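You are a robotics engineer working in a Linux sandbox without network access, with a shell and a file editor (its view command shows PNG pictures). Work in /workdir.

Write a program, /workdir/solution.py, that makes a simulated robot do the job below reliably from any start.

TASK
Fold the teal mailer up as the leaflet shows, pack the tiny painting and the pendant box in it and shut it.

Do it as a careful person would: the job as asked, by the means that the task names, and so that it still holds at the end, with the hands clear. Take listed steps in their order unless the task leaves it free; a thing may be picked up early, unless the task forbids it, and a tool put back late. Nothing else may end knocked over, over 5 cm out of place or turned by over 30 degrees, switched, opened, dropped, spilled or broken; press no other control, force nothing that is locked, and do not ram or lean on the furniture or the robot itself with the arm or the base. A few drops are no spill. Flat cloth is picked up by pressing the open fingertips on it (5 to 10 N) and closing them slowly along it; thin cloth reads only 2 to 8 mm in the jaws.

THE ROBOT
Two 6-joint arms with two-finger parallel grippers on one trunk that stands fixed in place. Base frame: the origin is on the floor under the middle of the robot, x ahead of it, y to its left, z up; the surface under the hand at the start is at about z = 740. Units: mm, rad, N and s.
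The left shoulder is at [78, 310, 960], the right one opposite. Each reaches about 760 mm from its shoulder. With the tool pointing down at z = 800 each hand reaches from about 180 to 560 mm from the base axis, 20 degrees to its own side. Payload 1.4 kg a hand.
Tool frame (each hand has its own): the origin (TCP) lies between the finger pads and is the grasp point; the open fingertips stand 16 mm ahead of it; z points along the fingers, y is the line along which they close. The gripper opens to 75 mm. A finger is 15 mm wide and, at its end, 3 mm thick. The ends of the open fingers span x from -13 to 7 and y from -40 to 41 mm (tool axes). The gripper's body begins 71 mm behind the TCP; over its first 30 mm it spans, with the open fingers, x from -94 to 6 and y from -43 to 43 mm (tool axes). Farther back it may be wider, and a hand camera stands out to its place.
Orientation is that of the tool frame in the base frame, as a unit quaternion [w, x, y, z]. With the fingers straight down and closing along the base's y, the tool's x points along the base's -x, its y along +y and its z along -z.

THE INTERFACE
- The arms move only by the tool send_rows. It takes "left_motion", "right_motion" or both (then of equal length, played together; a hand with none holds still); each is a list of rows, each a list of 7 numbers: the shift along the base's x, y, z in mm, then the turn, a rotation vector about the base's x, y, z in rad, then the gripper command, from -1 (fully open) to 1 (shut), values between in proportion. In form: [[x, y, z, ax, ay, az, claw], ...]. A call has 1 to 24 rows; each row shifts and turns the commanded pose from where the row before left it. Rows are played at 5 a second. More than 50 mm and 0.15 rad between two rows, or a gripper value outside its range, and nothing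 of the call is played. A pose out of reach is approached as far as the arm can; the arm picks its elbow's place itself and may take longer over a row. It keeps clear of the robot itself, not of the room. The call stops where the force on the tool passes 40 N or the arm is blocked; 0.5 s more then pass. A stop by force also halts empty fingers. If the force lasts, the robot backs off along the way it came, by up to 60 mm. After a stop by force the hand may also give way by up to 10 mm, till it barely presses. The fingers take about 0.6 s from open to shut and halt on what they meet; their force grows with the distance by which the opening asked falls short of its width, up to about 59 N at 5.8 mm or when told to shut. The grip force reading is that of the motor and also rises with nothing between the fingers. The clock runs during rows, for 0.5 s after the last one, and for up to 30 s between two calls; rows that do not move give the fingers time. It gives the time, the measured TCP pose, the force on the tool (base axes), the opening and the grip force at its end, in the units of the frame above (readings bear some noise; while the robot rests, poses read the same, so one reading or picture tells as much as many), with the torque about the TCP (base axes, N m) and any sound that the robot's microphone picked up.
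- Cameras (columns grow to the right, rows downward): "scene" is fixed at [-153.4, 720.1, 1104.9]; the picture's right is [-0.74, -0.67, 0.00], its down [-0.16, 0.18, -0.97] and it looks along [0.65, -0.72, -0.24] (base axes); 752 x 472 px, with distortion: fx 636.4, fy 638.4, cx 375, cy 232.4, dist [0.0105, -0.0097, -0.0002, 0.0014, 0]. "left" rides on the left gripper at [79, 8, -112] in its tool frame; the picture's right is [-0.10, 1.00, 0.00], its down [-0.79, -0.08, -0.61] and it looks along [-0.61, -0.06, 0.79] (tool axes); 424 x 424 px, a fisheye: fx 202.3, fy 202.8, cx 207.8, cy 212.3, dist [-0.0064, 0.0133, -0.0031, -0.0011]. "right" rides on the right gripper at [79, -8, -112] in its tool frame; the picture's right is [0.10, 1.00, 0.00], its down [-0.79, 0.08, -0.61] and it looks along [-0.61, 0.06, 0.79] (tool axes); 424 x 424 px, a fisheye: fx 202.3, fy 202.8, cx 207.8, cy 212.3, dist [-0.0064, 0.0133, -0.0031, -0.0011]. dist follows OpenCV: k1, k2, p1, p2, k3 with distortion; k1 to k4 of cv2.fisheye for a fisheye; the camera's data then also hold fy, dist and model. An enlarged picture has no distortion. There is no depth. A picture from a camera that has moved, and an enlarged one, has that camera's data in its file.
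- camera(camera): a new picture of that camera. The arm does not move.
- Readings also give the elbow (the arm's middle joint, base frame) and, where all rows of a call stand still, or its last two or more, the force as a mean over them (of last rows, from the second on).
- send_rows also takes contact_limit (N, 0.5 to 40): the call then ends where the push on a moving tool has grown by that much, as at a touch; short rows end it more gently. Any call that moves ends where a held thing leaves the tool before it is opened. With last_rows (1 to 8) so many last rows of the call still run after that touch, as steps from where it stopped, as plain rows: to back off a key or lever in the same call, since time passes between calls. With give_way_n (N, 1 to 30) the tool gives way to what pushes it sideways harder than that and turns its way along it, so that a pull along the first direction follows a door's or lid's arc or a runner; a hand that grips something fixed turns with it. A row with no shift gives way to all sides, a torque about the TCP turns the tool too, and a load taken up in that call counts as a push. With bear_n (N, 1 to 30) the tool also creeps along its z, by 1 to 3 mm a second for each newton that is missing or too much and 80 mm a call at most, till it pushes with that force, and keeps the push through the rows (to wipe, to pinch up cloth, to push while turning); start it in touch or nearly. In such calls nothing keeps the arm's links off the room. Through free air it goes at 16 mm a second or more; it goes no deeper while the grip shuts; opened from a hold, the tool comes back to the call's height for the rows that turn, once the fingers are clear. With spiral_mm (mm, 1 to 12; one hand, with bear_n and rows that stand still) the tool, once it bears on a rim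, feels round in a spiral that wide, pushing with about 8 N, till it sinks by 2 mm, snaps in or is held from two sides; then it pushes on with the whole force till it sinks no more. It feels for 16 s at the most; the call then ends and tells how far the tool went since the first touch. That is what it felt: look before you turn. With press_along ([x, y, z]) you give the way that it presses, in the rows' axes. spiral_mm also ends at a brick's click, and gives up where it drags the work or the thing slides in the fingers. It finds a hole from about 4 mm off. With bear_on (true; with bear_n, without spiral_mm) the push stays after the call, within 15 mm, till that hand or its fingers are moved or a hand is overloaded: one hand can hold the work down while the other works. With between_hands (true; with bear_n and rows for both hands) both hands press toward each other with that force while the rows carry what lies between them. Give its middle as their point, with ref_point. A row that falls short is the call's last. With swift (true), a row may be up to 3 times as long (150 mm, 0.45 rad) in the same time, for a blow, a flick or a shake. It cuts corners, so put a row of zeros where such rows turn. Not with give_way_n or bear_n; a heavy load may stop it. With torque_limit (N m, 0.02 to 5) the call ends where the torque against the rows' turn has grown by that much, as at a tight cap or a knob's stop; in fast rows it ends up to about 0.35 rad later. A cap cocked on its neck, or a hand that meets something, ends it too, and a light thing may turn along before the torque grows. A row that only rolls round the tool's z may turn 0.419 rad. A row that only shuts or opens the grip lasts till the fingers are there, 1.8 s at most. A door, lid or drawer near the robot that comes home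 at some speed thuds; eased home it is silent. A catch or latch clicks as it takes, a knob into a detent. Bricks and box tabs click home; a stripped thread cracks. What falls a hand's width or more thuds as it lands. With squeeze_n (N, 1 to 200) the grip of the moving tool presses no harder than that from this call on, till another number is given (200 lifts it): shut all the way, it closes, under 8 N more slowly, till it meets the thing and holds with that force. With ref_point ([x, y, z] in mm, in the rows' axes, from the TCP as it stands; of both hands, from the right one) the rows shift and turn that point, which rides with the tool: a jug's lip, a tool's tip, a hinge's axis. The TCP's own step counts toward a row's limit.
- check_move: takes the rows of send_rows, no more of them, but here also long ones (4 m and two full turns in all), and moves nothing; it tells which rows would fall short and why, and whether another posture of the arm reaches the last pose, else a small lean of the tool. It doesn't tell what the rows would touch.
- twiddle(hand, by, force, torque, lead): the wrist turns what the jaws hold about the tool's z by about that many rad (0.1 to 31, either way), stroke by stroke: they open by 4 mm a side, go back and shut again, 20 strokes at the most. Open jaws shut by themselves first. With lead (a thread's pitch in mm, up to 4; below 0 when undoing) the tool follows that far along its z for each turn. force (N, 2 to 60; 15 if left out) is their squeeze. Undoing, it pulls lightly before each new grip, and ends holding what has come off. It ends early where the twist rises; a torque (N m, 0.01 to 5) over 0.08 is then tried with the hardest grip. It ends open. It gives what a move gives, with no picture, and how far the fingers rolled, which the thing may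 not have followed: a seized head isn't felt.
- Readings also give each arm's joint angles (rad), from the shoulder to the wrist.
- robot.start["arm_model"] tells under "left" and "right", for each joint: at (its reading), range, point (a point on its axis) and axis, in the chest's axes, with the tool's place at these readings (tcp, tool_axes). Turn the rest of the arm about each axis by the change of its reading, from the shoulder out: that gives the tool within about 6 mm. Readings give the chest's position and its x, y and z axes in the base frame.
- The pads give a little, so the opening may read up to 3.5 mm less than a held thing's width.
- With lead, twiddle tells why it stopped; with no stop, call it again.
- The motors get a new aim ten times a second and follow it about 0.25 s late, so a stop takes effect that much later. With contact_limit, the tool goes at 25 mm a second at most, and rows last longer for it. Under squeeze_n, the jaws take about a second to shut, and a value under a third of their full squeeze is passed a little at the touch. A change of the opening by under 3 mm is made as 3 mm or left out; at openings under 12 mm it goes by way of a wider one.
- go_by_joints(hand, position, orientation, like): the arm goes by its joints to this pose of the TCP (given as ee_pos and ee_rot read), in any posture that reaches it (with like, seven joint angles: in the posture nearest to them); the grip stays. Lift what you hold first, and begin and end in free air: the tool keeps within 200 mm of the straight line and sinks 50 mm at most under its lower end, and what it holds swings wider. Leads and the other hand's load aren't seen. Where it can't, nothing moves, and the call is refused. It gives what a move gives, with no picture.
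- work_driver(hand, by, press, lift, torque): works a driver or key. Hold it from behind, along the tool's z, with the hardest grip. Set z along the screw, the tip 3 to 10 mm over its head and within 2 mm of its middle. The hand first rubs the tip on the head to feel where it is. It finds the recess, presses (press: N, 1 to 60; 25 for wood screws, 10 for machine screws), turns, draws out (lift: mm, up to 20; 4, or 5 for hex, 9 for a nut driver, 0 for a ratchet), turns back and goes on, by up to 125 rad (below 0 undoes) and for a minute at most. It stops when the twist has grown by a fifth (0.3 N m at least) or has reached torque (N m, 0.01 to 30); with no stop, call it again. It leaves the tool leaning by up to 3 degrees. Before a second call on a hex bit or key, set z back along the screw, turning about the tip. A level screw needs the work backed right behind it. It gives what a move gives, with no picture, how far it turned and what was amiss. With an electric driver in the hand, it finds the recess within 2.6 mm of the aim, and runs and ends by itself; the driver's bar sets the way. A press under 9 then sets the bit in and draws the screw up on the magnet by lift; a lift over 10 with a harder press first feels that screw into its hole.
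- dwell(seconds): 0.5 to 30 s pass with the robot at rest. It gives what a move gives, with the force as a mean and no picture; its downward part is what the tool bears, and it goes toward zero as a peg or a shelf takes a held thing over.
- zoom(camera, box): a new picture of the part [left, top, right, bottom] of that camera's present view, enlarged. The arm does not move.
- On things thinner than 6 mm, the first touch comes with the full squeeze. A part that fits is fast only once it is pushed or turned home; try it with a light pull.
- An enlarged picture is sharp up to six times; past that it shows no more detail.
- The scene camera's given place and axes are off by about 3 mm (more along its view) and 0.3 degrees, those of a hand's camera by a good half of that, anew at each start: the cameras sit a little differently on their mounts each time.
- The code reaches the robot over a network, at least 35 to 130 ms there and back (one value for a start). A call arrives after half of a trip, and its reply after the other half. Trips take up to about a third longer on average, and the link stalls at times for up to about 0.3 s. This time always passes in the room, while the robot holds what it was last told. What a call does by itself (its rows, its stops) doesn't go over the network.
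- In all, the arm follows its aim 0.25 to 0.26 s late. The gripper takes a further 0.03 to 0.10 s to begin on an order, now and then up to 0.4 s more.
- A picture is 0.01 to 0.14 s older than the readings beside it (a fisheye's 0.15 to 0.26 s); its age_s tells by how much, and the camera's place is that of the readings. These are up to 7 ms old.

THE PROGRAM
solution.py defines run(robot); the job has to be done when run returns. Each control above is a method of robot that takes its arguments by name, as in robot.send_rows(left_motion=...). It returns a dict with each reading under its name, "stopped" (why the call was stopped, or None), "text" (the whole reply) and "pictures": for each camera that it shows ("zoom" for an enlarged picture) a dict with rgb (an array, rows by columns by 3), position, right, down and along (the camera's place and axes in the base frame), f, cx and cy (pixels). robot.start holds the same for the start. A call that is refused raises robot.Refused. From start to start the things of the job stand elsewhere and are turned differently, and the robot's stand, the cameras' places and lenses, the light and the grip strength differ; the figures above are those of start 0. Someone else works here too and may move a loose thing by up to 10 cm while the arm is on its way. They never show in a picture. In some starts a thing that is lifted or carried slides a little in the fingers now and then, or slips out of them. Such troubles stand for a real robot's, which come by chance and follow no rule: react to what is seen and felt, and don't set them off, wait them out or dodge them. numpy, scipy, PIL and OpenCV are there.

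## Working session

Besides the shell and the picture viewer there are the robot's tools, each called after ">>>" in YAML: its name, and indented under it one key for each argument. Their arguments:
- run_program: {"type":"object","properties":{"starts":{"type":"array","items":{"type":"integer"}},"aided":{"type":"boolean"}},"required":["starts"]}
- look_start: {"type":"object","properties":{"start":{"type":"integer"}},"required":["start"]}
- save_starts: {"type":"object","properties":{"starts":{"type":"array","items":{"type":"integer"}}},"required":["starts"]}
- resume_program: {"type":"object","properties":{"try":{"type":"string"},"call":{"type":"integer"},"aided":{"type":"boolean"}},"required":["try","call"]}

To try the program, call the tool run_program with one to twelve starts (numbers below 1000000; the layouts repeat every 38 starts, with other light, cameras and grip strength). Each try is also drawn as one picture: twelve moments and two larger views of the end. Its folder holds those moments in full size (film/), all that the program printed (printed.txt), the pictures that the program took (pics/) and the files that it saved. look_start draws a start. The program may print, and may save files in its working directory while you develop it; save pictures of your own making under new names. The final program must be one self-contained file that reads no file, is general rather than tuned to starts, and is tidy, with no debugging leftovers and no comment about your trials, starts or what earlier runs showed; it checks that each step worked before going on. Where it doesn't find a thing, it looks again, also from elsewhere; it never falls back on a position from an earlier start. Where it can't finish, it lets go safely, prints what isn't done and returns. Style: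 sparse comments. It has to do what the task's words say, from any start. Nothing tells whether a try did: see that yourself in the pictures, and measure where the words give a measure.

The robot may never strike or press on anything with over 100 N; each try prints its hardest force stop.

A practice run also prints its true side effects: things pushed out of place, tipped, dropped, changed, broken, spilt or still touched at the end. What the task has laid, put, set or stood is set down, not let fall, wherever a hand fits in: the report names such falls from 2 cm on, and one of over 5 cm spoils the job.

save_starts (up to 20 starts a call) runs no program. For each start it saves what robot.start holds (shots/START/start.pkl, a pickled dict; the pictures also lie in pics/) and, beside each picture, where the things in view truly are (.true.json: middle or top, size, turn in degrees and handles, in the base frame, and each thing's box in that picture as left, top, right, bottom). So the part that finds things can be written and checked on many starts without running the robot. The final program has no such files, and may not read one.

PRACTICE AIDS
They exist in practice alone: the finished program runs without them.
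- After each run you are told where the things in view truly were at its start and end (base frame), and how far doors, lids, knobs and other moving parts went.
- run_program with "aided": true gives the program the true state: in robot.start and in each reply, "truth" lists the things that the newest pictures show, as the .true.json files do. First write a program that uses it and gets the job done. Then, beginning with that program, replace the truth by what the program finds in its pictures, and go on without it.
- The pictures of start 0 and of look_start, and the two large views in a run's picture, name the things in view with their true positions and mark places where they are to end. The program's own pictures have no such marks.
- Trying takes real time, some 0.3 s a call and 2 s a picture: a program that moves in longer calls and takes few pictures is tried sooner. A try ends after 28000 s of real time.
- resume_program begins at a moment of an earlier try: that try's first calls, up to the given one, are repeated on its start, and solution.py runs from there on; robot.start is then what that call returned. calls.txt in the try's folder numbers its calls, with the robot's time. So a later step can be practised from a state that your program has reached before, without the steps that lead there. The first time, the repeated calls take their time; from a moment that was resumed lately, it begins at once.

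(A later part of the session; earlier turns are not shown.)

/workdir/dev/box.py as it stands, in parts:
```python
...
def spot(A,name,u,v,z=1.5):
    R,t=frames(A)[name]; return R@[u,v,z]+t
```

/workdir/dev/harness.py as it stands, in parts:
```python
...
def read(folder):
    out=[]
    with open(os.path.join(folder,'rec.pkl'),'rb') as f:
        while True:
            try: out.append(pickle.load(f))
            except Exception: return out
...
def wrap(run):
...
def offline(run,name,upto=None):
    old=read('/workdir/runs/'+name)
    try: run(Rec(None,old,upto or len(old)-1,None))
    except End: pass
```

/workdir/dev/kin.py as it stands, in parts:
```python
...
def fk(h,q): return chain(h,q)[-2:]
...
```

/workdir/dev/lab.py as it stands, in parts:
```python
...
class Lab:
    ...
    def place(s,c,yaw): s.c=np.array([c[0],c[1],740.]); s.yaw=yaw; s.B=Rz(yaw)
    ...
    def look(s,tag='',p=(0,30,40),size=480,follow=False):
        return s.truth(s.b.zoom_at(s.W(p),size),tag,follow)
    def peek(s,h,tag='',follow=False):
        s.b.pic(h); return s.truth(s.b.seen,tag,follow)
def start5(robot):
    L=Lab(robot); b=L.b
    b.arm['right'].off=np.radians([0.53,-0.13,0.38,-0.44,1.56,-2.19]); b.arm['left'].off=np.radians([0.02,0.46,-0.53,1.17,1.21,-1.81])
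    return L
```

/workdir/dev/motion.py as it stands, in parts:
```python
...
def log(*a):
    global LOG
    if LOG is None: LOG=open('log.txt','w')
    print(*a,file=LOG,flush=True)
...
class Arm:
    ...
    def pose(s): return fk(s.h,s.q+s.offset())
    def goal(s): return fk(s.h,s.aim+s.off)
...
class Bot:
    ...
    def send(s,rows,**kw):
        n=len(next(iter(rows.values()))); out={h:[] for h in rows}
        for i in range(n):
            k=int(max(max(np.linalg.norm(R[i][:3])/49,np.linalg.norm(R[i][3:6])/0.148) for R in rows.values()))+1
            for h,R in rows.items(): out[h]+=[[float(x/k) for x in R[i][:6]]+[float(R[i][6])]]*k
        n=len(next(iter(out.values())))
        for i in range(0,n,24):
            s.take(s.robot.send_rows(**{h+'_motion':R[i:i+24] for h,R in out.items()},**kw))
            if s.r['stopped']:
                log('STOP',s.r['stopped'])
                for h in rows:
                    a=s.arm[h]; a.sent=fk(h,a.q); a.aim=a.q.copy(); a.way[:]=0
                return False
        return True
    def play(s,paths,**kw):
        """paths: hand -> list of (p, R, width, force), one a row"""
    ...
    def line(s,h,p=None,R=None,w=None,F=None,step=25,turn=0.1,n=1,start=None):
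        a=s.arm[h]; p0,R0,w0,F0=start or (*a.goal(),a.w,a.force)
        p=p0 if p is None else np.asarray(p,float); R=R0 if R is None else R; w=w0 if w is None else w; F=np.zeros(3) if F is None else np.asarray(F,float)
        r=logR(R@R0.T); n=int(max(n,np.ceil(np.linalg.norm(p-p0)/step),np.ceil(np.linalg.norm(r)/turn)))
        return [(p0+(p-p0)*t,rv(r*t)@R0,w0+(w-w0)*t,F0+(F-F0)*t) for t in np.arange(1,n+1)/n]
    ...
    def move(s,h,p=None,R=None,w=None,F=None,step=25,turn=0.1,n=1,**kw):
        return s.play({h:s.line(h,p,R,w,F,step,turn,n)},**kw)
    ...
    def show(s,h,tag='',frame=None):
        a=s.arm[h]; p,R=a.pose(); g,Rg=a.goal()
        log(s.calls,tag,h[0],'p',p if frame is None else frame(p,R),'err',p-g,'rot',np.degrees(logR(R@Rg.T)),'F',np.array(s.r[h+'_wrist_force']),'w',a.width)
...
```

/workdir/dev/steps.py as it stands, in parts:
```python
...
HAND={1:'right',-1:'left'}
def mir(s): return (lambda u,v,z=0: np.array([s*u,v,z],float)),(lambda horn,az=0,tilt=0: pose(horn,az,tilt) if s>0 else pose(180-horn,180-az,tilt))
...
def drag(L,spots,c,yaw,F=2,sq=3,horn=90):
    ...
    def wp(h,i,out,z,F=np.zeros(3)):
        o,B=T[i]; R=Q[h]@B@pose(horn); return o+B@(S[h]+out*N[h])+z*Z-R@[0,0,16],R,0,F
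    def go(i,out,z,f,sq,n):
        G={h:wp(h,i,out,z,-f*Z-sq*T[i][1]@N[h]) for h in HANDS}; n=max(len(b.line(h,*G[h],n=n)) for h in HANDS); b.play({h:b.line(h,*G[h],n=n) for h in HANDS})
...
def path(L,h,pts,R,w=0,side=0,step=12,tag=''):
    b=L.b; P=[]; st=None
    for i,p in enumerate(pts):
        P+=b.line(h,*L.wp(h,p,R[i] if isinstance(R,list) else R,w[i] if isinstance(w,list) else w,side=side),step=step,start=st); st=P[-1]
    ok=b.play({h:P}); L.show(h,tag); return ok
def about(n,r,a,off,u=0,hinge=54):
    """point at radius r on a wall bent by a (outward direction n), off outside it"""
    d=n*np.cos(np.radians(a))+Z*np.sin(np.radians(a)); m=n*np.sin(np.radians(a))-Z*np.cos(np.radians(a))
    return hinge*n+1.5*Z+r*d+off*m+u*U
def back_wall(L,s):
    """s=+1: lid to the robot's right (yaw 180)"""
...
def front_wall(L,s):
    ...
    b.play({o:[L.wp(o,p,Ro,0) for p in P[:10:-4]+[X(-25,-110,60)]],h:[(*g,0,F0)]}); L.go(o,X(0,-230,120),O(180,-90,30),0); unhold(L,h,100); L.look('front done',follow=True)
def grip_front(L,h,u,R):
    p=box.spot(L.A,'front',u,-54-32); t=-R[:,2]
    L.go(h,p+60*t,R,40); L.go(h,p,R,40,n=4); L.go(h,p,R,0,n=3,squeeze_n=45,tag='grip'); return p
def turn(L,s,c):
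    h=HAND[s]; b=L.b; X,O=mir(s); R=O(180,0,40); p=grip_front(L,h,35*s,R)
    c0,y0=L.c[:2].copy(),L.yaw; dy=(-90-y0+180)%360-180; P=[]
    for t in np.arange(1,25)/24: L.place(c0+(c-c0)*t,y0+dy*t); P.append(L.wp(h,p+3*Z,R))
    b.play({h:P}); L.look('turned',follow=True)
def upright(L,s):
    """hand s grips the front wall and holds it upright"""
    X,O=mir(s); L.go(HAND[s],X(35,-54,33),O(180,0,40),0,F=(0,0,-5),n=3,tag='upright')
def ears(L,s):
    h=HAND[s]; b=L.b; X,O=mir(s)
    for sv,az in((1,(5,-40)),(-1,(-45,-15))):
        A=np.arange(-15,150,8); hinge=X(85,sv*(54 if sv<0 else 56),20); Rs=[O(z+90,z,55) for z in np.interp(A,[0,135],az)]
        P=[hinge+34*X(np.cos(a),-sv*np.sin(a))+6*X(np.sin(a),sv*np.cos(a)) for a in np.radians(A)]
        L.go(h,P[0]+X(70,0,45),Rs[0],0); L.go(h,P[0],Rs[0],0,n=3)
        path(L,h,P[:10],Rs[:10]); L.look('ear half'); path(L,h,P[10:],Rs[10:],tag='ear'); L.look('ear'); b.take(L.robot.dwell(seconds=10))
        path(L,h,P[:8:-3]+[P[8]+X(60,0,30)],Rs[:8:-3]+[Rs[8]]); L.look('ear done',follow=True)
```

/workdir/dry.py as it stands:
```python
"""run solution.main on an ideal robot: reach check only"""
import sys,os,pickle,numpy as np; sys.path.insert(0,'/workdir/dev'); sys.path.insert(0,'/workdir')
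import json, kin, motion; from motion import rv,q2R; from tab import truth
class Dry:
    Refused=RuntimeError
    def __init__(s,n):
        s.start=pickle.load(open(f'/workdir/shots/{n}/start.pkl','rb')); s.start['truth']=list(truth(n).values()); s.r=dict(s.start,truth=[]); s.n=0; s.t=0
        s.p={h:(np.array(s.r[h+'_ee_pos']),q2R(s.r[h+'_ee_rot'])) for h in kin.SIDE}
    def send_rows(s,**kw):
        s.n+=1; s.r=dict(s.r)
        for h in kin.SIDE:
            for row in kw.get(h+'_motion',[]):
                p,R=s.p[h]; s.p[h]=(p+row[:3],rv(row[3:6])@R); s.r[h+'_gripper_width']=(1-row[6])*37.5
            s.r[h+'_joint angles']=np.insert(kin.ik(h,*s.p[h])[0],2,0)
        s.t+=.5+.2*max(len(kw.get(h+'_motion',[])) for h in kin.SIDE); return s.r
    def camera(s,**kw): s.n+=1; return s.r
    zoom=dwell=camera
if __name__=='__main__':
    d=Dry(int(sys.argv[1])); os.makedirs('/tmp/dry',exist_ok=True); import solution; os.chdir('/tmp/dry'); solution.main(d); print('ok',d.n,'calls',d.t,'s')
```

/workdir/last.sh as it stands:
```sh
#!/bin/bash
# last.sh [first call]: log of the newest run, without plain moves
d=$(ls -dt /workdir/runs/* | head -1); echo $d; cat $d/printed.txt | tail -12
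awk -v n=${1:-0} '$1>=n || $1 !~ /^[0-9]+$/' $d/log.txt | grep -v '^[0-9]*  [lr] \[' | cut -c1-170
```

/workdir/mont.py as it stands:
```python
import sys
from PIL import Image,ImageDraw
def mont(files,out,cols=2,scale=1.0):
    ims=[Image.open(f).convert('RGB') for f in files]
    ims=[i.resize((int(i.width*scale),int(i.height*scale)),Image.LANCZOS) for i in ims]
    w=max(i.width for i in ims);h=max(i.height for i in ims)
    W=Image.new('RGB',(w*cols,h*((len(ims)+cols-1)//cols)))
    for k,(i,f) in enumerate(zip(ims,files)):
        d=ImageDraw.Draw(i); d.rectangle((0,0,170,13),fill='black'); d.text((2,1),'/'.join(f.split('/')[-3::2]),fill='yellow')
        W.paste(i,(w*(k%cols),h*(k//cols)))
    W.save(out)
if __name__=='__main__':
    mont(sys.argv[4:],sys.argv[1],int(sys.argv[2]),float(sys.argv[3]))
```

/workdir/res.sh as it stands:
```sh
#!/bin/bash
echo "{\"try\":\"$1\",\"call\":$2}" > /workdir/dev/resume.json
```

View /workdir/start0/pics/000_scene.png

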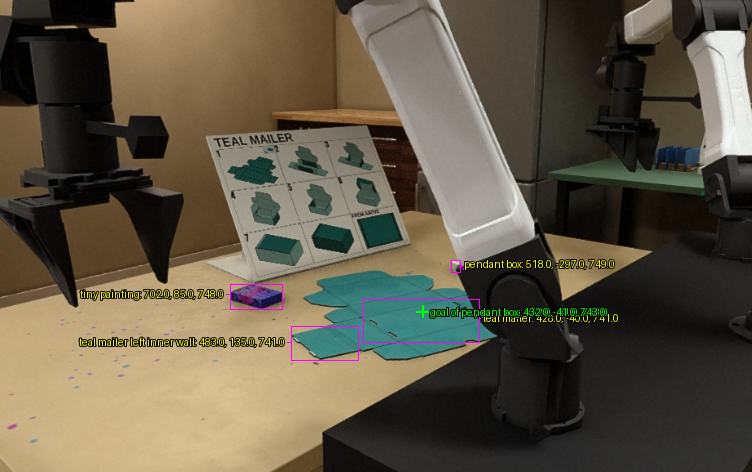

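View /workdir/runs/037_start5/film.png

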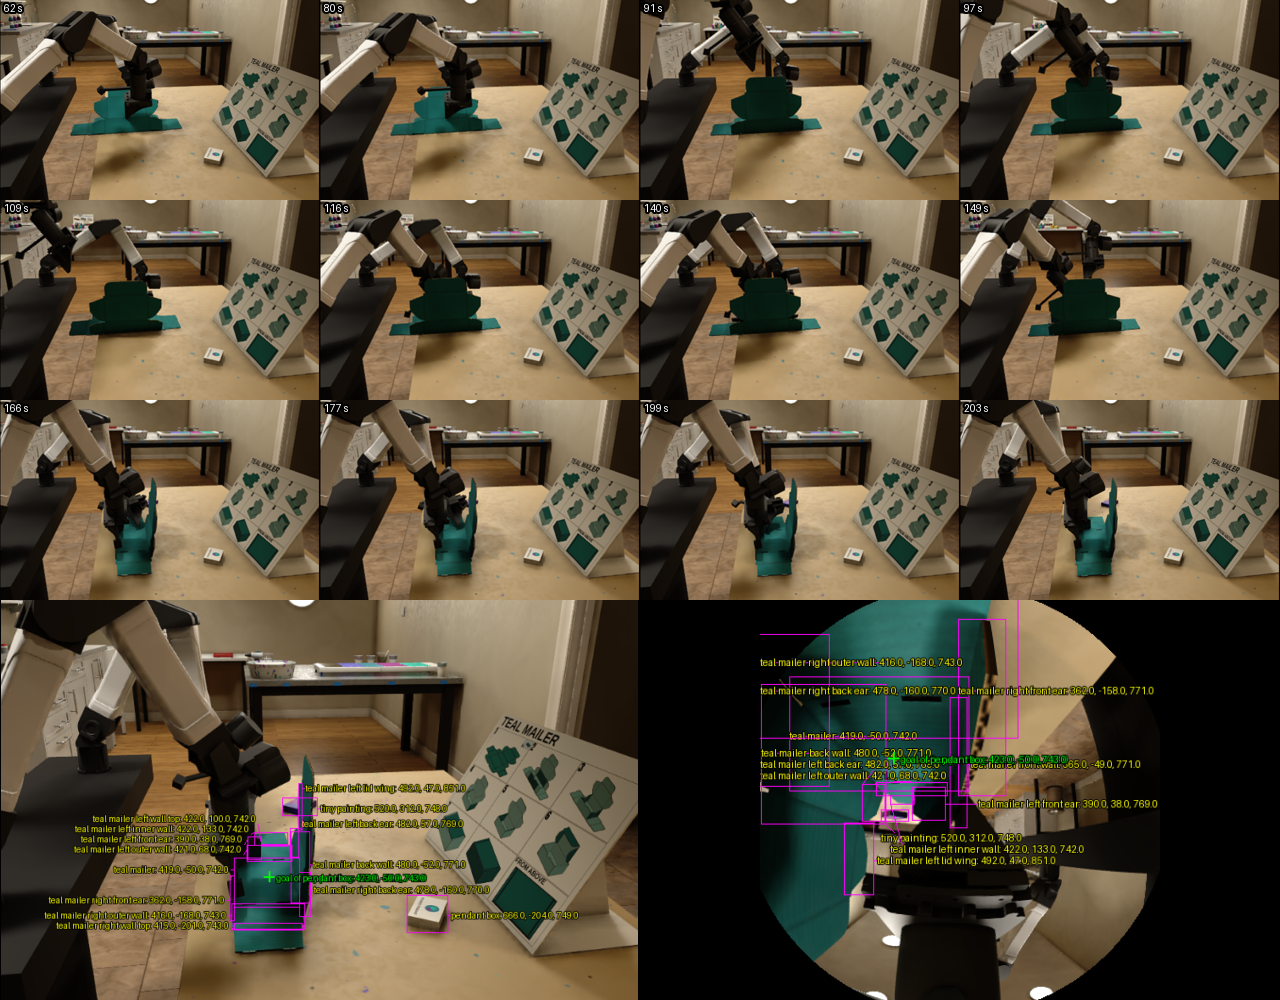

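```bash
cd /workdir && cat tab.py plot.py | head -60; ls runs/037_start5/pics | head -80; ls shots/5 shots/5/pics; cat shots/5/pics/*scene.true.json | head -c 3000
```

```text
import json,pickle,numpy as np
def truth(s):
    T={}
    for c in ['scene','left','right']:
        for t in json.load(open(f'shots/{s}/pics/000_{c}.true.json'))['things']:
            T[t['name']]=t
    return T
if __name__=='__main__':
  names=set()
  for s in range(38):
    T=truth(s); names|=set(T)
    d=pickle.load(open(f'shots/{s}/start.pkl','rb'))
    f=lambda n:(T[n]['centre'],T[n]['size'],T[n]['yaw']) if n in T else None
    print(s,f('teal mailer'),f('tiny painting'),f('pendant box'),d['pictures']['scene']['position'])
  print(sorted(names))
import numpy as np, cv2
def plot(series,out,cols=3,w=480,h=260):
    im=np.full((h*((len(series)+cols-1)//cols),w*cols,3),255,np.uint8); C=[(200,0,0),(0,0,220),(0,150,0),(0,140,200),(150,0,150),(0,0,0)]
    for k,(title,ys) in enumerate(series):
        ox,oy=w*(k%cols),h*(k//cols); ys=[y if isinstance(y,tuple) else (np.arange(len(y)),np.array(y)) for y in ys]
        lo=min(np.nanmin(y) for x,y in ys); hi=max(np.nanmax(y) for x,y in ys)+1e-9; x0=min(np.min(x) for x,y in ys); x1=max(np.max(x) for x,y in ys)+1e-9
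        f=lambda x,y:(int(ox+45+(x-x0)/(x1-x0)*(w-55)),int(oy+h-22-(y-lo)/(hi-lo)*(h-42)))
        for t in np.linspace(lo,hi,5): cv2.line(im,f(x0,t),f(x1,t),(225,)*3); cv2.putText(im,'%.3g'%t,(ox+1,f(x0,t)[1]),0,.38,(0,0,0))
        for t in np.linspace(x0,x1,6): cv2.putText(im,'%.3g'%t,(f(t,lo)[0]-12,oy+h-6),0,.38,(0,0,0))
        for (x,y),c in zip(ys,C*3):
            pts=[f(a,b) for a,b in zip(x,y) if np.isfinite(b)]
            cv2.polylines(im,[np.array(pts)],False,c,1,cv2.LINE_AA)
            for p in pts: cv2.circle(im,p,2,c,-1)
        cv2.putText(im,title,(ox+50,oy+14),0,.45,(0,0,0))
    cv2.imwrite(out,im)
092_zoom.json
092_zoom.png
094_zoom.json
094_zoom.png
097_zoom.json
097_zoom.png
099_zoom.json
099_zoom.png
105_zoom.json
105_zoom.png
111_zoom.json
111_zoom.png
117_zoom.json
117_zoom.png
120_zoom.json
120_zoom.png
124_zoom.json
124_zoom.png
128_zoom.json
128_zoom.png
131_zoom.json
131_zoom.png
135_zoom.json
135_zoom.png
shots/5:
pics
start.pkl

shots/5/pics:
000_left.json
000_left.png
000_left.true.json
000_right.json
000_right.png
000_right.true.json
000_scene.json
000_scene.png
000_scene.true.json
{"time_s": 0.0, "things": [{"name": "teal mailer", "centre": [424.0, -20.0, 741.0], "size": [176.0, 108.0, 3.0], "yaw": -95.0, "tilt": 0, "foot_top_z": [740.0, 743.0], "box": [273, 297, 351, 351]}, {"name": "tiny painting", "centre": [520.0, 312.0, 748.0], "size": [76.0, 51.0, 17.0], "yaw": -130.0, "tilt": 0, "foot_top_z": [740.0, 757.0], "box": [332, 232, 373, 254]}, {"name": "teal mailer inside", "top": [428.0, -20.0, 743.0], "size": [132.0, 81.0], "yaw": -95.0}, {"name": "pendant box", "centre": [666.0, -204.0, 749.0], "size": [70.0, 48.0, 18.0], "yaw": -121.0, "tilt": 0, "foot_top_z": [740.0, 758.0], "box": [479, 348, 527, 392]}, {"name": "teal mailer right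 inner wall", "centre": [408.0, -202.0, 741.0], "handles": [[406.0, -224.0, 741.0]], "moves": "turns", "axis": [-1.0, 0.09, 0.0], "pivot": [410.0, -173.0, 741.0], "now": 0.0, "shut_open": [90.0, 0.0], "box": [269, 374, 349, 403]}, {"name": "teal mailer right wall top", "centre": [411.0, -170.0, 741.0], "moves": "turns", "axis": [-1.0, 0.09, 0.0], "pivot": [411.0, -167.0, 741.0], "now": 0.0, "shut_open": [90.0, 0.0], "box": [272, 371, 349, 375]}, {"name": "teal mailer left inner wall", "centre": [440.0, 162.0, 741.0], "handles": [[442.0, 184.0, 741.0]], "moves": "turns", "axis": [1.0, -0.09, 0.0], "pivot": [438.0, 134.0, 741.0], "now": 0.0, "shut_open": [90.0, 0.0], "box": [289, 268, 346, 282]}, {"name": "teal mailer right front ear", "centre": [333.0, -121.0, 741.0], "handles": [[335.0, -139.0, 741.0]], "moves": "turns", "axis": [-1.0, 0.09, 0.0], "pivot": [333.0, -97.0, 741.0], "now": -0.0, "shut_open": [90.0, 0.0], "box": [232, 350, 272, 370]}, {"name": "teal mailer right outer wall", "centre": [414.0, -137.0, 741.0], "moves": "turns", "axis": [-1.0, 0.09, 0.0], "pivot": [416.0, -108.0, 741.0], "now": -0.0, "shut_open": [90.0, 0.0], "box": [268, 349, 352, 374]}, {"name": "teal mailer left wall top", "centre": [437.0, 130.0, 741.0], "moves": "turns", "axis": [1.0, -0.09, 0.0], "pivot": [437.0, 127.0, 741.0], "now": 0.0, "shut_open": [90.0, 0.0], "box": [288, 281, 347, 284]}, {"name": "teal mailer left front ear", "centre": [352.0, 96.0, 741.0], "handles": [[357.0, 113.0, 741.0]], "moves": "turns", "axis": [1.0, -0.09, 0.0], "pivot": [348.0, 72.0, 741.0], "now": -0.0, "shut_open": [90.0, 0.0], "box": [250, 287, 284, 299]}]}
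```

```bash
cd /workdir && ls v pics runs | head -120
```

```text
pics:

runs:
002_start1
004_start0
005_start5
006_start28
007_start5
008_start5
009_start3
009_start5
010_start5
010_start9
011_start5
012_start5
013_start5
014_start5
015_start5
016_start5
017_start5
018_start5
019_start5
020_start5
021_start5
022_start5
023_start5
024_start5
025_start5
026_start5
027_start5
028_start5
029_start5
030_start5
031_start5
032_start5
033_start5
034_start5
035_start5
036_start5
037_start5

v:
a.png
b.png
f0.png
f1.png
f2.png
f3.png
m0.png
m1.png
sol_main.py
steps_keep.py
```

```bash
cd /workdir && for d in runs/004_start0 runs/005_start5 runs/006_start28 runs/007_start5; do echo $d; ls $d/pics | grep png | tr '\n' ' '; echo; done; python3 mont.py v/a.png 3 0.5 runs/004_start0/pics/*zoom.png runs/005_start5/pics/*zoom.png
```

```text
runs/004_start0
000_left.png 000_right.png 000_scene.png 001_zoom.png 002_zoom.png 
runs/005_start5
000_left.png 000_right.png 000_scene.png 001_zoom.png 002_zoom.png 003_zoom.png 004_zoom.png 005_zoom.png 006_zoom.png 007_zoom.png 008_zoom.png 009_zoom.png 010_zoom.png 011_zoom.png 
runs/006_start28
000_left.png 000_right.png 000_scene.png 001_zoom.png 002_zoom.png 003_zoom.png 
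runs/007_start5
000_left.png 000_right.png 000_scene.png 002_zoom.png 004_zoom.png 007_zoom.png 009_zoom.png 011_zoom.png 014_zoom.png 018_right.png 
```

View /workdir/v/a.png

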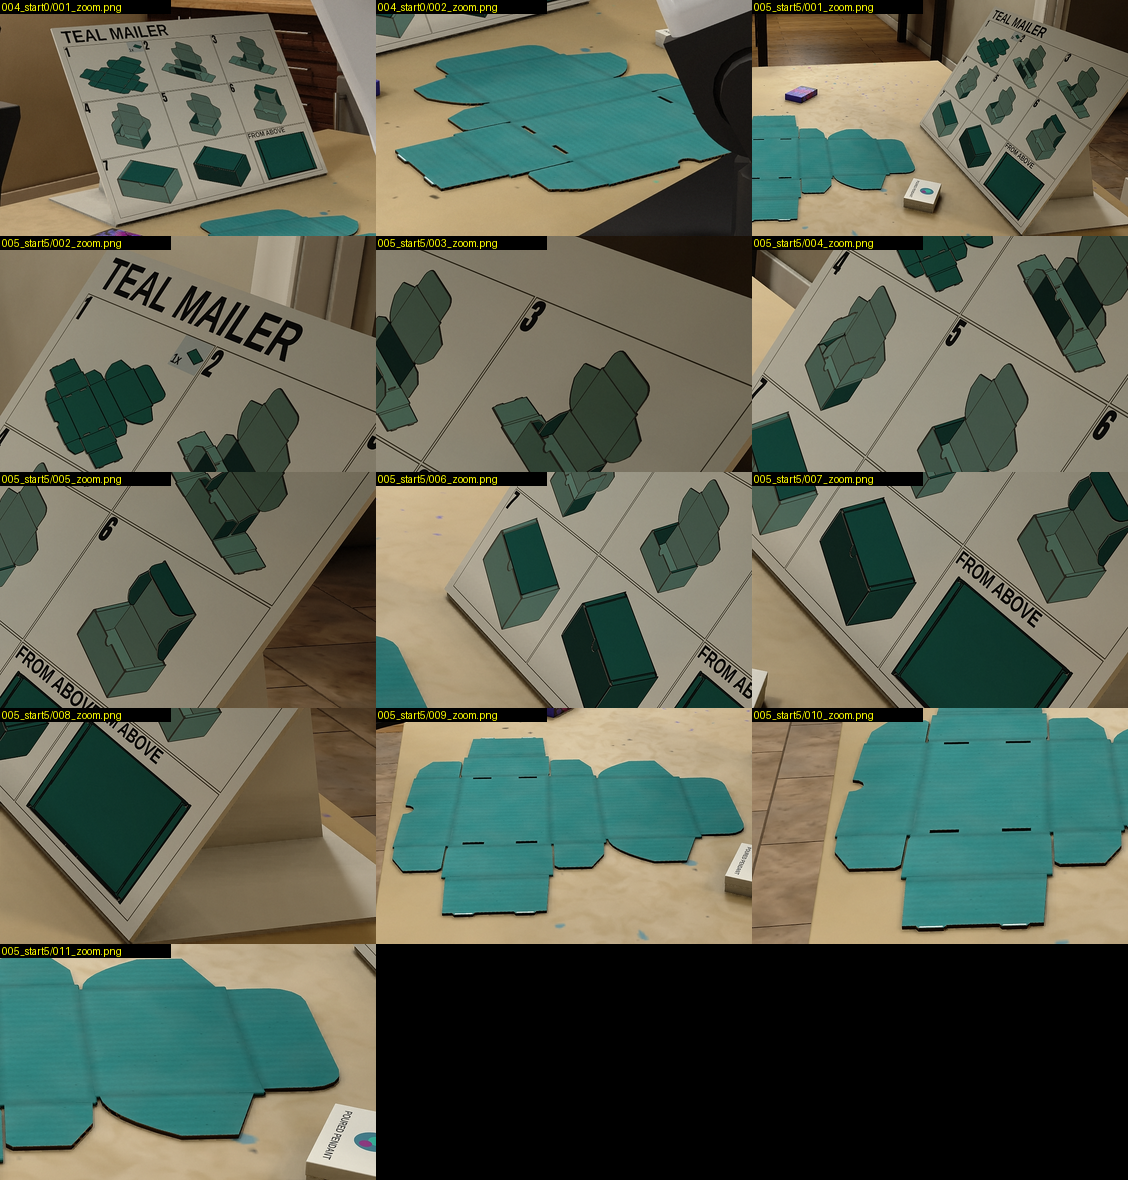

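```bash
cd /workdir && cat > t.py <<'EOF'
import sys,os; sys.path.insert(0,'/workdir/dev'); sys.path.insert(0,'/workdir')
import harness, motion, numpy as np, solution
np.set_printoptions(precision=2)
os.chdir('/tmp/dry')
old=motion.Bot.take
def take(s,r):
    old(s,r); n=s.robot.n
    if int(sys.argv[2])<=n<=int(sys.argv[3]):
        for h in sys.argv[4:]:
            a=s.arm[h]; print(n,h[0],'q',np.degrees(a.q).round(0),'err',np.degrees(a.q-a.aim),'qc-q',np.degrees(a.qc-a.q),'way',a.way.round(1))
motion.Bot.take=take
harness.offline(solution.main,sys.argv[1])
EOF
mkdir -p /tmp/dry; python3 t.py 037_start5 76 84 right; python3 mont.py v/a.png 3 0.6 runs/037_start5/film/* 2>/dev/null; ls runs/037_start5/film
```

```text
76 r q [ 52.  50.  89.  22. 117.  48.] err [-0.58 -0.48  0.88 -0.11 -0.01 -1.12] qc-q [-0.1   7.32  2.71  4.62 -4.77  0.51] way [-1.  1.  1. -1. -1. -1.]
77 r q [ 52.  38.  82.  36. 116.  48.] err [-0.6  -1.32 -0.72 -1.23 -1.74 -0.76] qc-q [-0.08 -0.35 -0.43  1.83  0.99  0.08] way [-1. -1. -1.  1. -1. -1.]
79 r q [ 66.  42.  85.  34. 123.  60.] err [-0.95 -0.76  0.77 -0.12 -1.37 -1.57] qc-q [ 1.63  2.24 -1.92 -0.31  2.12  2.25] way [ 1.   1.  -1.  -0.7  1.   1. ]
80 r q [ 60.  50.  82.  27. 122.  55.] err [-2.08 -0.37  0.19  0.72 -1.07 -1.42] qc-q [ 1.4   1.9  -1.34 -1.32  0.32  0.74] way [-1.  1. -1. -1. -1. -1.]
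81 r q [ 60.  50.  81.  26. 122.  54.] err [-2.2  -0.37 -0.1  -0.08 -1.12 -2.1 ] qc-q [ 1.52  1.9  -1.05 -0.52  0.37  1.42] way [-1.  1. -1. -1. -1. -1.]
82 r q [ 30.  26. 123.   6.  56. -49.] err [-2.08 -0.22 -1.84  1.59  0.76 -0.97] qc-q [ 1.4   1.33  0.69 -0.99 -1.51  0.29] way [-1.  1. -1.  1. -1. -1.]
84 r q [ 26.  28. 123.  10.  54. -54.] err [-1.78  0.95 -1.52  2.95 -0.06 -1.98] qc-q [ 1.1   1.42  1.2  -0.61  1.15  1.25] way [-1.  1. -1.  1. -1. -1.]
00_62s.png
01_80s.png
02_91s.png
03_97s.png
04_109s.png
05_116s.png
06_140s.png
07_149s.png
08_166s.png
09_177s.png
10_199s.png
11_203s.png
```

```bash
cd /workdir && cat > t2.py <<'EOF'
import sys; sys.path.insert(0,'dev'); import harness, numpy as np
np.set_printoptions(precision=2,suppress=True,linewidth=200)
R=harness.read('runs/037_start5')
for n in (77,79,80,81,82,84):
    nm,kw,r=R[n]; print(n,nm,{k:(len(v) if isinstance(v,list) else v) for k,v in kw.items()}); print('   ',' | '.join(l for l in r['text'].splitlines() if not l.startswith('left') and not l.startswith('chest'))[:700])
EOF
python3 t2.py;  python3 mont.py v/a.png 2 0.8 runs/037_start5/film/07* runs/037_start5/film/08* runs/037_start5/pics/12[08]_zoom.png
```

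```text
77 send_rows {'right_motion': 5}
    time: 145.7 | right_ee_pos: [397.5, 63.0, 866.6] | right_ee_rot: [0.295, 0.014, 0.955, 0.015] | right_wrist_force: [1.3, 0.7, -0.2] | right_moment: [0.02, 0.04, 0.0] | right_gripper_width: 0.0 | right_grasp_force: 23.9 | right_joint angles: [0.908, 0.663, 0.0, 1.435, 0.627, 2.016, 0.841] | right_elbow: [172.9, -156.1, 1168.0] | right joints allow a turn about the tool's z of: [1.222, -2.967]
79 send_rows {'right_motion': 5}
    time: 147.3 | right_ee_pos: [311.8, 118.5, 831.0] | right_ee_rot: [0.321, -0.005, 0.947, 0.014] | right_wrist_force: [-0.9, -3.0, 0.2] | right_moment: [-0.04, 0.03, 0.03] | right_gripper_width: 39.8 | right_grasp_force: 0.0 | right_joint angles: [1.148, 0.73, 0.0, 1.475, 0.6, 2.143, 1.04] | right_elbow: [140.0, -121.1, 1157.0] | right hand out of reach, approached as far as the arm can: row 5 (row 5: the arm would meet the robot's body; short by 12.0 mm and 0.017 rad) | right joints allow a turn about the tool's z of: [0.873, -3.142]
80 send_rows {'right_motion': 4}
    time: 148.7 | right_ee_pos: [359.5, 112.9, 784.6] | right_ee_rot: [0.321, 0.005, 0.947, 0.008] | right_wrist_force: [-2.0, -3.0, 0.5] | right_moment: [-0.02, -0.01, -0.05] | right_gripper_width: 39.8 | right_grasp_force: 0.0 | right_joint angles: [1.054, 0.871, 0.0, 1.426, 0.471, 2.122, 0.958] | right_elbow: [169.8, -107.0, 1130.0] | right joints allow a turn about the tool's z of: [1.047, -3.142]
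81 send_rows {'right_motion': 3, 'squeeze_n': 45}
    time: 150.5 | right_ee_pos: [361.8, 116.6, 786.5] | right_ee_rot: [0.325, 0.002, 0.946, 0.014] | right_wrist_force: [-2.4, -2.8, 0.3] | right_mean force: [-1.61, -2.33, 0.66] | right_moment: [-0.01, -0.03, 0.02] | right_gripper_width: 2.2 | right_grasp_force: 51.4 | right_joint angles: [1.052, 0.871, 0.0, 1.421, 0.457, 2.121, 0.946] | right_elbow: [169.8, -107.0, 1130.0] | right joints allow a turn about the tool's z of: [1.047, -3.142]
82 send_rows {'right_motion': 24}
    time: 155.8 | right_ee_pos: [357.0, -52.6, 796.4] | right_ee_rot: [0.247, -0.642, 0.683, 0.245] | right_wrist_force: [-2.5, -0.4, 0.3] | right_moment: [0.05, -0.06, -0.04] | right_gripper_width: 2.2 | right_grasp_force: 50.7 | right_joint angles: [0.527, 0.447, 0.0, 2.155, 0.108, 0.986, -0.85] | right_elbow: [176.0, -231.9, 1198.1] | right joints allow a turn about the tool's z of: [3.142, -1.047]
84 send_rows {'right_motion': 3}
    time: 157.1 | right_ee_pos: [362.1, -77.7, 784.5] | right_ee_rot: [0.231, -0.641, 0.686, 0.254] | right_wrist_force: [-1.0, -0.5, 2.2] | right_moment: [0.23, -0.02, -0.04] | right_gripper_width: 2.2 | right_grasp_force: 51.3 | right_joint angles: [0.45, 0.485, 0.0, 2.143, 0.171, 0.946, -0.939] | right_elbow: [188.9, -238.0, 1193.0] | right joints allow a turn about the tool's z of: [3.142, -1.047]
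```

View /workdir/v/a.png

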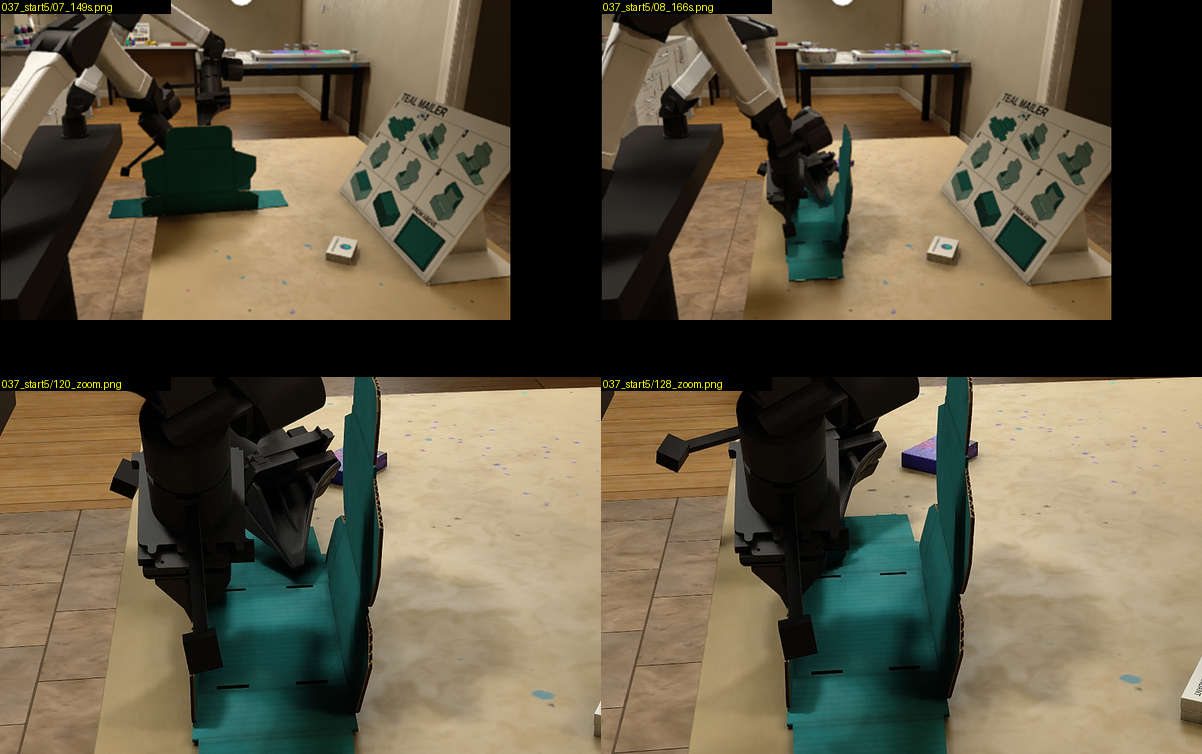

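```bash
cd /workdir
python3 - <<'EOF'
import re
s=open('dev/motion.py').read()
s=s.replace("""            if s.r['stopped']:
""","""            for l in s.r.get('text','').splitlines():
                if 'out of reach' in l or 'sound' in l: log(s.robot.n,'TEXT',l[:170])
                for h in rows:
                    if l.startswith(h+' hand out of reach') and i+24>=n: a=s.arm[h]; a.sent=fk(h,a.q+a.qc-a.aim)
            if s.r['stopped']:
""")
open('dev/motion.py','w').write(s)
s=open('dev/steps.py').read()
s=s[:s.index('def grip_front')]+'''def grip_front(L,h,u,R):
    p=box.spot(L.A,'front',u,-54-32)
    L.go(h,p+45*Z,R,40); L.go(h,p,R,40,n=4); L.go(h,p,R,0,n=3,squeeze_n=45,tag='grip'); return p
def turn(L,s,c):
    h=HAND[s]; b=L.b; X,O=mir(s); R=O(180,0,40); p=grip_front(L,h,35*s,R)
    c0,y0=L.c[:2].copy(),L.yaw; dy=(-90-y0+180)%360-180; P=[]
    for t in np.arange(1,25)/24: L.place(c0+(c-c0)*t,y0+dy*t); P.append(L.wp(h,p+3*Z,R))
    b.play({h:P}); L.look('turned')
def upright(L,s,F=6):
    """hand s grips the front wall and holds it upright"""
    X,O=mir(s); L.go(HAND[s],X(35,-54,33),O(180,0,40),0,F=(0,0,-F),n=3,tag='upright'); L.look('upright',follow=True)
def ears(L,s):
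    h=HAND[s]; b=L.b; X,O=mir(s)
    for sv,az in((1,(5,-40)),(-1,(-45,-15))):
        A=np.arange(-15,150,8); hinge=X(85,sv*(54 if sv<0 else 58),20); Rs=[O(z+90,z,55) for z in np.interp(A,[0,135],az)]
        P=[hinge+34*X(np.cos(a),-sv*np.sin(a))+6*X(np.sin(a),sv*np.cos(a)) for a in np.radians(A)]
        L.go(h,P[0]+X(70,0,45),Rs[0],0); L.go(h,P[0],Rs[0],0,n=3)
        path(L,h,P[:10],Rs[:10]); L.look('ear half'); path(L,h,P[10:],Rs[10:],tag='ear'); L.look('ear'); b.take(L.robot.dwell(seconds=10))
        path(L,h,P[:8:-3]+[P[8]+X(60,0,30)],Rs[:8:-3]+[Rs[8]]); L.look('ear done',follow=True)
def lean2(s,out,front): return pose(0,90-90*s,out)@pose(0).T@pose(90,-90,front)
def side_up(L,s,v0=-15):
    h,o=HAND[s],HAND[-s]; b=L.b; X,O=mir(s); g=b.arm[o].goal(); F0=b.arm[o].force
    R=lean2(s,50,10); L.go(h,X(245,v0,70),R,0); L.go(h,X(240,v0,14),R,0,n=3)
    b.move(o,g[0]+45*Z,F=np.zeros(3),n=4); L.look('lifted')
    L.go(h,X(190,v0,16),R,0,n=3)
    A=np.arange(20,93,6); P=[about(s*U,102,a,5,hinge=88.3)+v0*V for a in A]; Rs=[lean2(s,np.interp(a,[20,90],[50,40]),np.interp(a,[20,70],[10,35])) for a in A]
    b.play({o:b.line(o,g[0],F=F0,n=4),h:b.line(h,*L.wp(h,P[0],Rs[0]),n=4)}); L.look('side 20')
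    path(L,h,P[:7],Rs[:7],tag='56'); L.look('side 56'); path(L,h,P[7:],Rs[7:],tag='92'); L.look('side 92')
def side_roll(L,s,v0=-10):
    h,o=HAND[s],HAND[-s]; b=L.b; X,O=mir(s)
    def at(r,z,al,w,F=(0,0)):
        R=lean2(s,al,35); return L.wp(h,X(r,v0,z),R,w,X(F[0],0,F[1]),side=np.sign(R[:,1]@X(-1,0)))
    B=np.radians(np.arange(0,91,7.5))
    P=[at(85-40*np.sin(a)+4*np.cos(a),60+40*np.cos(a)+4*np.sin(a),40-19*a/1.57,min(52,a*80),(-2*np.cos(a),-2*np.sin(a))) for a in B]
    b.play({h:P[:7]}); L.show(h,'45'); L.look('roll 45'); b.play({h:P[7:]}); L.show(h,'90'); L.look('roll 90')
    b.play({h:[at(45+3*t,64-42*t,21*(1-t),52-8*t,(0,-2)) for t in np.arange(1,9)/8]}); L.show(h,'down'); L.look('down'); L.peek(h)
    b.play({h:[at(48+32*t,22,0,44-32*t) for t in np.arange(1,9)/8]}); L.show(h,'closing'); L.look('closing')
    b.play({h:[at(85,22,0,0)]*3},squeeze_n=30); L.show(h,'pinch'); L.look('pinched'); L.peek(h)
    b.play({h:[at(75,22,0,20)]*3}); L.show(h,'open'); L.look('open'); L.peek(h)
'''
open('dev/steps.py','w').write(s)
EOF
cat > solution.py <<'EOF'
import sys; sys.path.insert(0,'/workdir/dev')
from steps import *; import harness
def main(robot):
    L=start5(robot); b=L.b
    drag(L,{'left':(-134.7,78),'right':(134.7,78)},np.array([385,20]),-145)
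    drag(L,{'left':(0,-102.5),'right':(0,270.3)},np.array([395,70]),180,horn=180)
    back_wall(L,1); L.A={'back':81,'lid':12}|L.A
    front_wall(L,1); L.A={'front':81}|L.A
    turn(L,1,np.array([410,0])); upright(L,1); ears(L,-1); side_up(L,-1); side_roll(L,-1)
run=harness.wrap(main)
EOF
python3 dry.py 5; ./res.sh 037_start5 78
```

```text
ok 129 calls 154.79999999999995 s
```

>>> resume_program:
  try: "037_start5"
  call: 78
  aided: true

```text
start 5: the program ran to its end; ended at 226 s after 51 calls; force stops 0; side effects: post box front is still touched; post box left side is still touched; post box left inner is still touched; picture: runs/038_start5/film.png
truly, at the start (base frame, mm): teal mailer middle [424.0, -20.0, 741.0], turned -95.0 degrees; tiny painting middle [520.0, 312.0, 748.0], turned -130.0 degrees; teal mailer inside top [428.0, -20.0, 743.0], turned -95.0 degrees; pendant box middle [666.0, -204.0, 749.0], turned -121.0 degrees; teal mailer right inner wall middle [408.0, -202.0, 741.0], turned to 0.0 degrees (shut 90.0, open 0.0); teal mailer right wall top middle [411.0, -170.0, 741.0], turned to 0.0 degrees (shut 90.0, open 0.0); teal mailer left inner wall middle [440.0, 162.0, 741.0], turned to 0.0 degrees (shut 90.0, open 0.0); teal mailer right front ear middle [333.0, -121.0, 741.0], turned to -0.0 degrees (shut 90.0, open 0.0); teal mailer right outer wall middle [414.0, -137.0, 741.0], turned to -0.0 degrees (shut 90.0, open 0.0); teal mailer left wall top middle [437.0, 130.0, 741.0], turned to 0.0 degrees (shut 90.0, open 0.0); teal mailer left front ear middle [352.0, 96.0, 741.0], turned to -0.0 degrees (shut 90.0, open 0.0)
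truly, at the end (base frame, mm): teal mailer middle [407.0, -8.0, 741.0], turned -91.0 degrees; tiny painting middle [520.0, 312.0, 748.0], turned -130.0 degrees; teal mailer inside top [411.0, -8.0, 743.0], turned -91.0 degrees; pendant box middle [666.0, -204.0, 749.0], turned -121.0 degrees; teal mailer left inner wall middle [408.0, 63.0, 780.0], turned to 113.7 degrees (shut 90.0, open 0.0); teal mailer left outer wall middle [408.0, 81.0, 771.0], turned to 89.5 degrees (shut 90.0, open 0.0); teal mailer left front ear middle [378.0, 78.0, 769.0], turned to 89.5 degrees (shut 90.0, open 0.0); teal mailer left wall top middle [408.0, 79.0, 803.0], turned to 38.5 degrees (shut 90.0, open 0.0); teal mailer front wall middle [354.0, -7.0, 771.0], turned to 91.3 degrees (shut 90.0, open 0.0); teal mailer left back ear middle [447.0, 77.0, 775.0], turned to 89.3 degrees (shut 90.0, open 0.0); teal mailer right front ear middle [352.0, -116.0, 770.0], turned to -0.8 degrees (shut 90.0, open 0.0); teal mailer right outer wall middle [406.0, -126.0, 742.0], turned to 0.3 degrees (shut 90.0, open 0.0); teal mailer back wall middle [470.0, -8.0, 770.0], turned to 73.0 degrees (shut 90.0, open 0.0); teal mailer left lid wing middle [485.0, 90.0, 851.0], turned to 0.0 degrees (shut 90.0, open 0.0); teal mailer right wall top middle [406.0, -159.0, 742.0], turned to 0.0 degrees (shut 90.0, open 0.0); teal mailer right back ear middle [469.0, -117.0, 768.0], turned to -0.9 degrees (shut 90.0, open 0.0)
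truly, parts that move: teal mailer right inner wall turns from 90 (shut) to 0 (open) degrees: 0 at the start, 0 to 0 on the way, -0 at the end; teal mailer right wall top turns from 90 (shut) to 0 (open) degrees: 0 at the start, 0 to 0 on the way, 0 at the end; teal mailer left inner wall turns from 90 (shut) to 0 (open) degrees: 0 at the start, 0 to 119.7 on the way, 113.7 at the end; teal mailer right front ear turns from 90 (shut) to 0 (open) degrees: -0 at the start, -7.5 to -0 on the way, -0.8 at the end; teal mailer right outer wall turns from 90 (shut) to 0 (open) degrees: -0 at the start, -0 to 0.9 on the way, 0.3 at the end; teal mailer left wall top turns from 90 (shut) to 0 (open) degrees: 0 at the start, 0 to 63.4 on the way, 38.5 at the end; teal mailer left front ear turns from 90 (shut) to 0 (open) degrees: -0 at the start, -7.5 to 143.2 on the way, 89.5 at the end; teal mailer front wall turns from 90 (shut) to 0 (open) degrees: 0.1 at the start, 0.1 to 138.4 on the way, 91.3 at the end
```

```bash
cd /workdir && ./last.sh 79; ls runs/038_start5/pics | grep png | tr '\n' ' '
```

```text
/workdir/runs/038_start5
81 grip r [ 39.2 -57.1  29.6] err [ 4.2  1.2 -3.6] F [ 0.4 -0.1  1.2] w 2.2
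83     turned ([415.0, 3.0, 749.0], -91.0, 7) back=76 front=82 lid=11
84 upright r [ 40.1 -58.2  25.8] err [ 5.1 -4.2 -7.2] F [ 0.9 -1.6  2.9] w 2.2
85     upright ([407.0, -2.0, 743.0], -90.0, 1) back=76 front=91 lid=11
89     ear half ([404.0, -2.0, 742.0], -90.0, 1) back=86 bearL=48 front=92
90 ear l [-61.   31.6  19.2] err [-0.4 -1.9 -0.8] F [-1.1 -2.   1.8] w 0.0
91     ear ([404.0, -2.0, 742.0], -90.0, 1) back=72 bearL=146 front=92 lid=11
94     ear done ([404.0, -2.0, 742.0], -90.0, 0) back=72 bearL=88 front=92
98     ear half ([405.0, -2.0, 742.0], -90.0, 0) back=72 bearL=88 fearL=57 front=92
99 ear l [-62.  -24.   19.8] err [-1.4  5.6 -0.2] F [-1.3  1.9 -1. ] w 0.0
100     ear ([405.0, -2.0, 742.0], -90.0, 0) back=72 bearL=88 fearL=141 front=92
103     ear done ([405.0, -2.0, 742.0], -90.0, 0) back=72 bearL=88 fearL=85 front=92
107     lifted ([410.0, 3.0, 770.0], -90.0, 29) back=72 bearL=88 fearL=85 front=60
110     side 20 ([406.0, -9.0, 742.0], -91.0, 0) back=72 bearL=88 fearL=85 front=92 innerL=8 outerL=14 topL=9
111 56 l [-151.7  -20.7   80.6] err [-2.2 -5.7 -2.6] F [-2.7  1.7 -1.9] w 0.0
112     side 56 ([407.0, -8.0, 742.0], -90.0, 0) back=72 bearL=88 fearL=87 front=91 innerL=7 outerL=47 topL=8
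113 92 l [-90.5 -13.6 106.1] err [-0.7  1.4  2.5] F [-2.5 -1.4  0.9] w 0.0
114     side 92 ([407.0, -8.0, 741.0], -90.0, 0) back=72 bearL=88 fearL=89 front=91 innerL=6 outerL=85 topL=6
115 45 l [-52.1  -8.9  99.3] err [7.5 1.1 8.1] F [-1.6 -2.4  2. ] w 51.8
116     roll 45 ([407.0, -8.0, 741.0], -90.0, 0) back=72 bearL=93 fearL=90 front=91 innerL=14 lid=11 outerL=90 topL=34
117 90 l [-39.2  -8.   69.6] err [5.8 2.  5.6] F [-1.5 -1.6  2.7] w 51.8
118     roll 90 ([407.0, -8.0, 741.0], -90.0, 0) back=72 bearL=99 fearL=90 front=91 innerL=25 lid=11 outerL=90 topL=63
119 down l [-41.2  -4.3  30.4] err [6.8 5.7 8.4] F [-2.2 -1.5  5.4] w 43.6
120     down ([407.0, -8.0, 741.0], -90.0, 0) back=72 bearL=94 fearL=90 front=91 innerL=89 outerL=90 topL=48
121      ([407.0, -8.0, 741.0], -90.0, 0) back=72 bearL=94 fearL=90 front=91 innerL=90 outerL=90 topL=48
122 closing l [-69.3  -3.   30.5] err [10.7  7.   8.5] F [ 3.5  2.6 -1.2] w 17.8
123     closing ([407.0, -8.0, 741.0], -90.0, 0) back=72 bearL=90 fearL=90 front=91 innerL=120 outerL=90 topL=44
124 pinch l [-75.9  -2.9  29.5] err [9.1 7.1 7.5] F [ 0.8 -0.9 -0.6] w 18.0
125     pinched ([407.0, -8.0, 741.0], -90.0, 0) back=73 bearL=89 fearL=90 front=91 innerL=117 outerL=90 topL=46
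126      ([407.0, -8.0, 741.0], -90.0, 0) back=73 bearL=89 fearL=90 front=91 innerL=117 outerL=90 topL=46
127 open l [-63.1  -1.5  32.1] err [11.9  8.5 10.1] F [-0.9 -0.1  0.5] w 25.9
128     open ([407.0, -8.0, 741.0], -91.0, 0) back=73 bearL=89 fearL=90 front=91 innerL=114 outerL=90 topL=38
129      ([407.0, -8.0, 741.0], -91.0, 0) back=73 bearL=89 fearL=90 front=91 innerL=114 outerL=90 topL=38
107_zoom.png 114_zoom.png 116_zoom.png 120_zoom.png 123_zoom.png 127_zoom.png 132_zoom.png 134_zoom.png 138_zoom.png 142_zoom.png 145_zoom.png 148_zoom.png 150_zoom.png 152_zoom.png 154_zoom.png 156_zoom.png 157_left.png 159_zoom.png 162_zoom.png 163_left.png 165_zoom.png 166_left.png 
```

```bash
cd /workdir && p=runs/038_start5/pics; python3 mont.py v/a.png 3 0.6 $p/{142,145,150,154,156,159,165}_zoom.png $p/{157,166}_left.png
```

```text
(no output)
```

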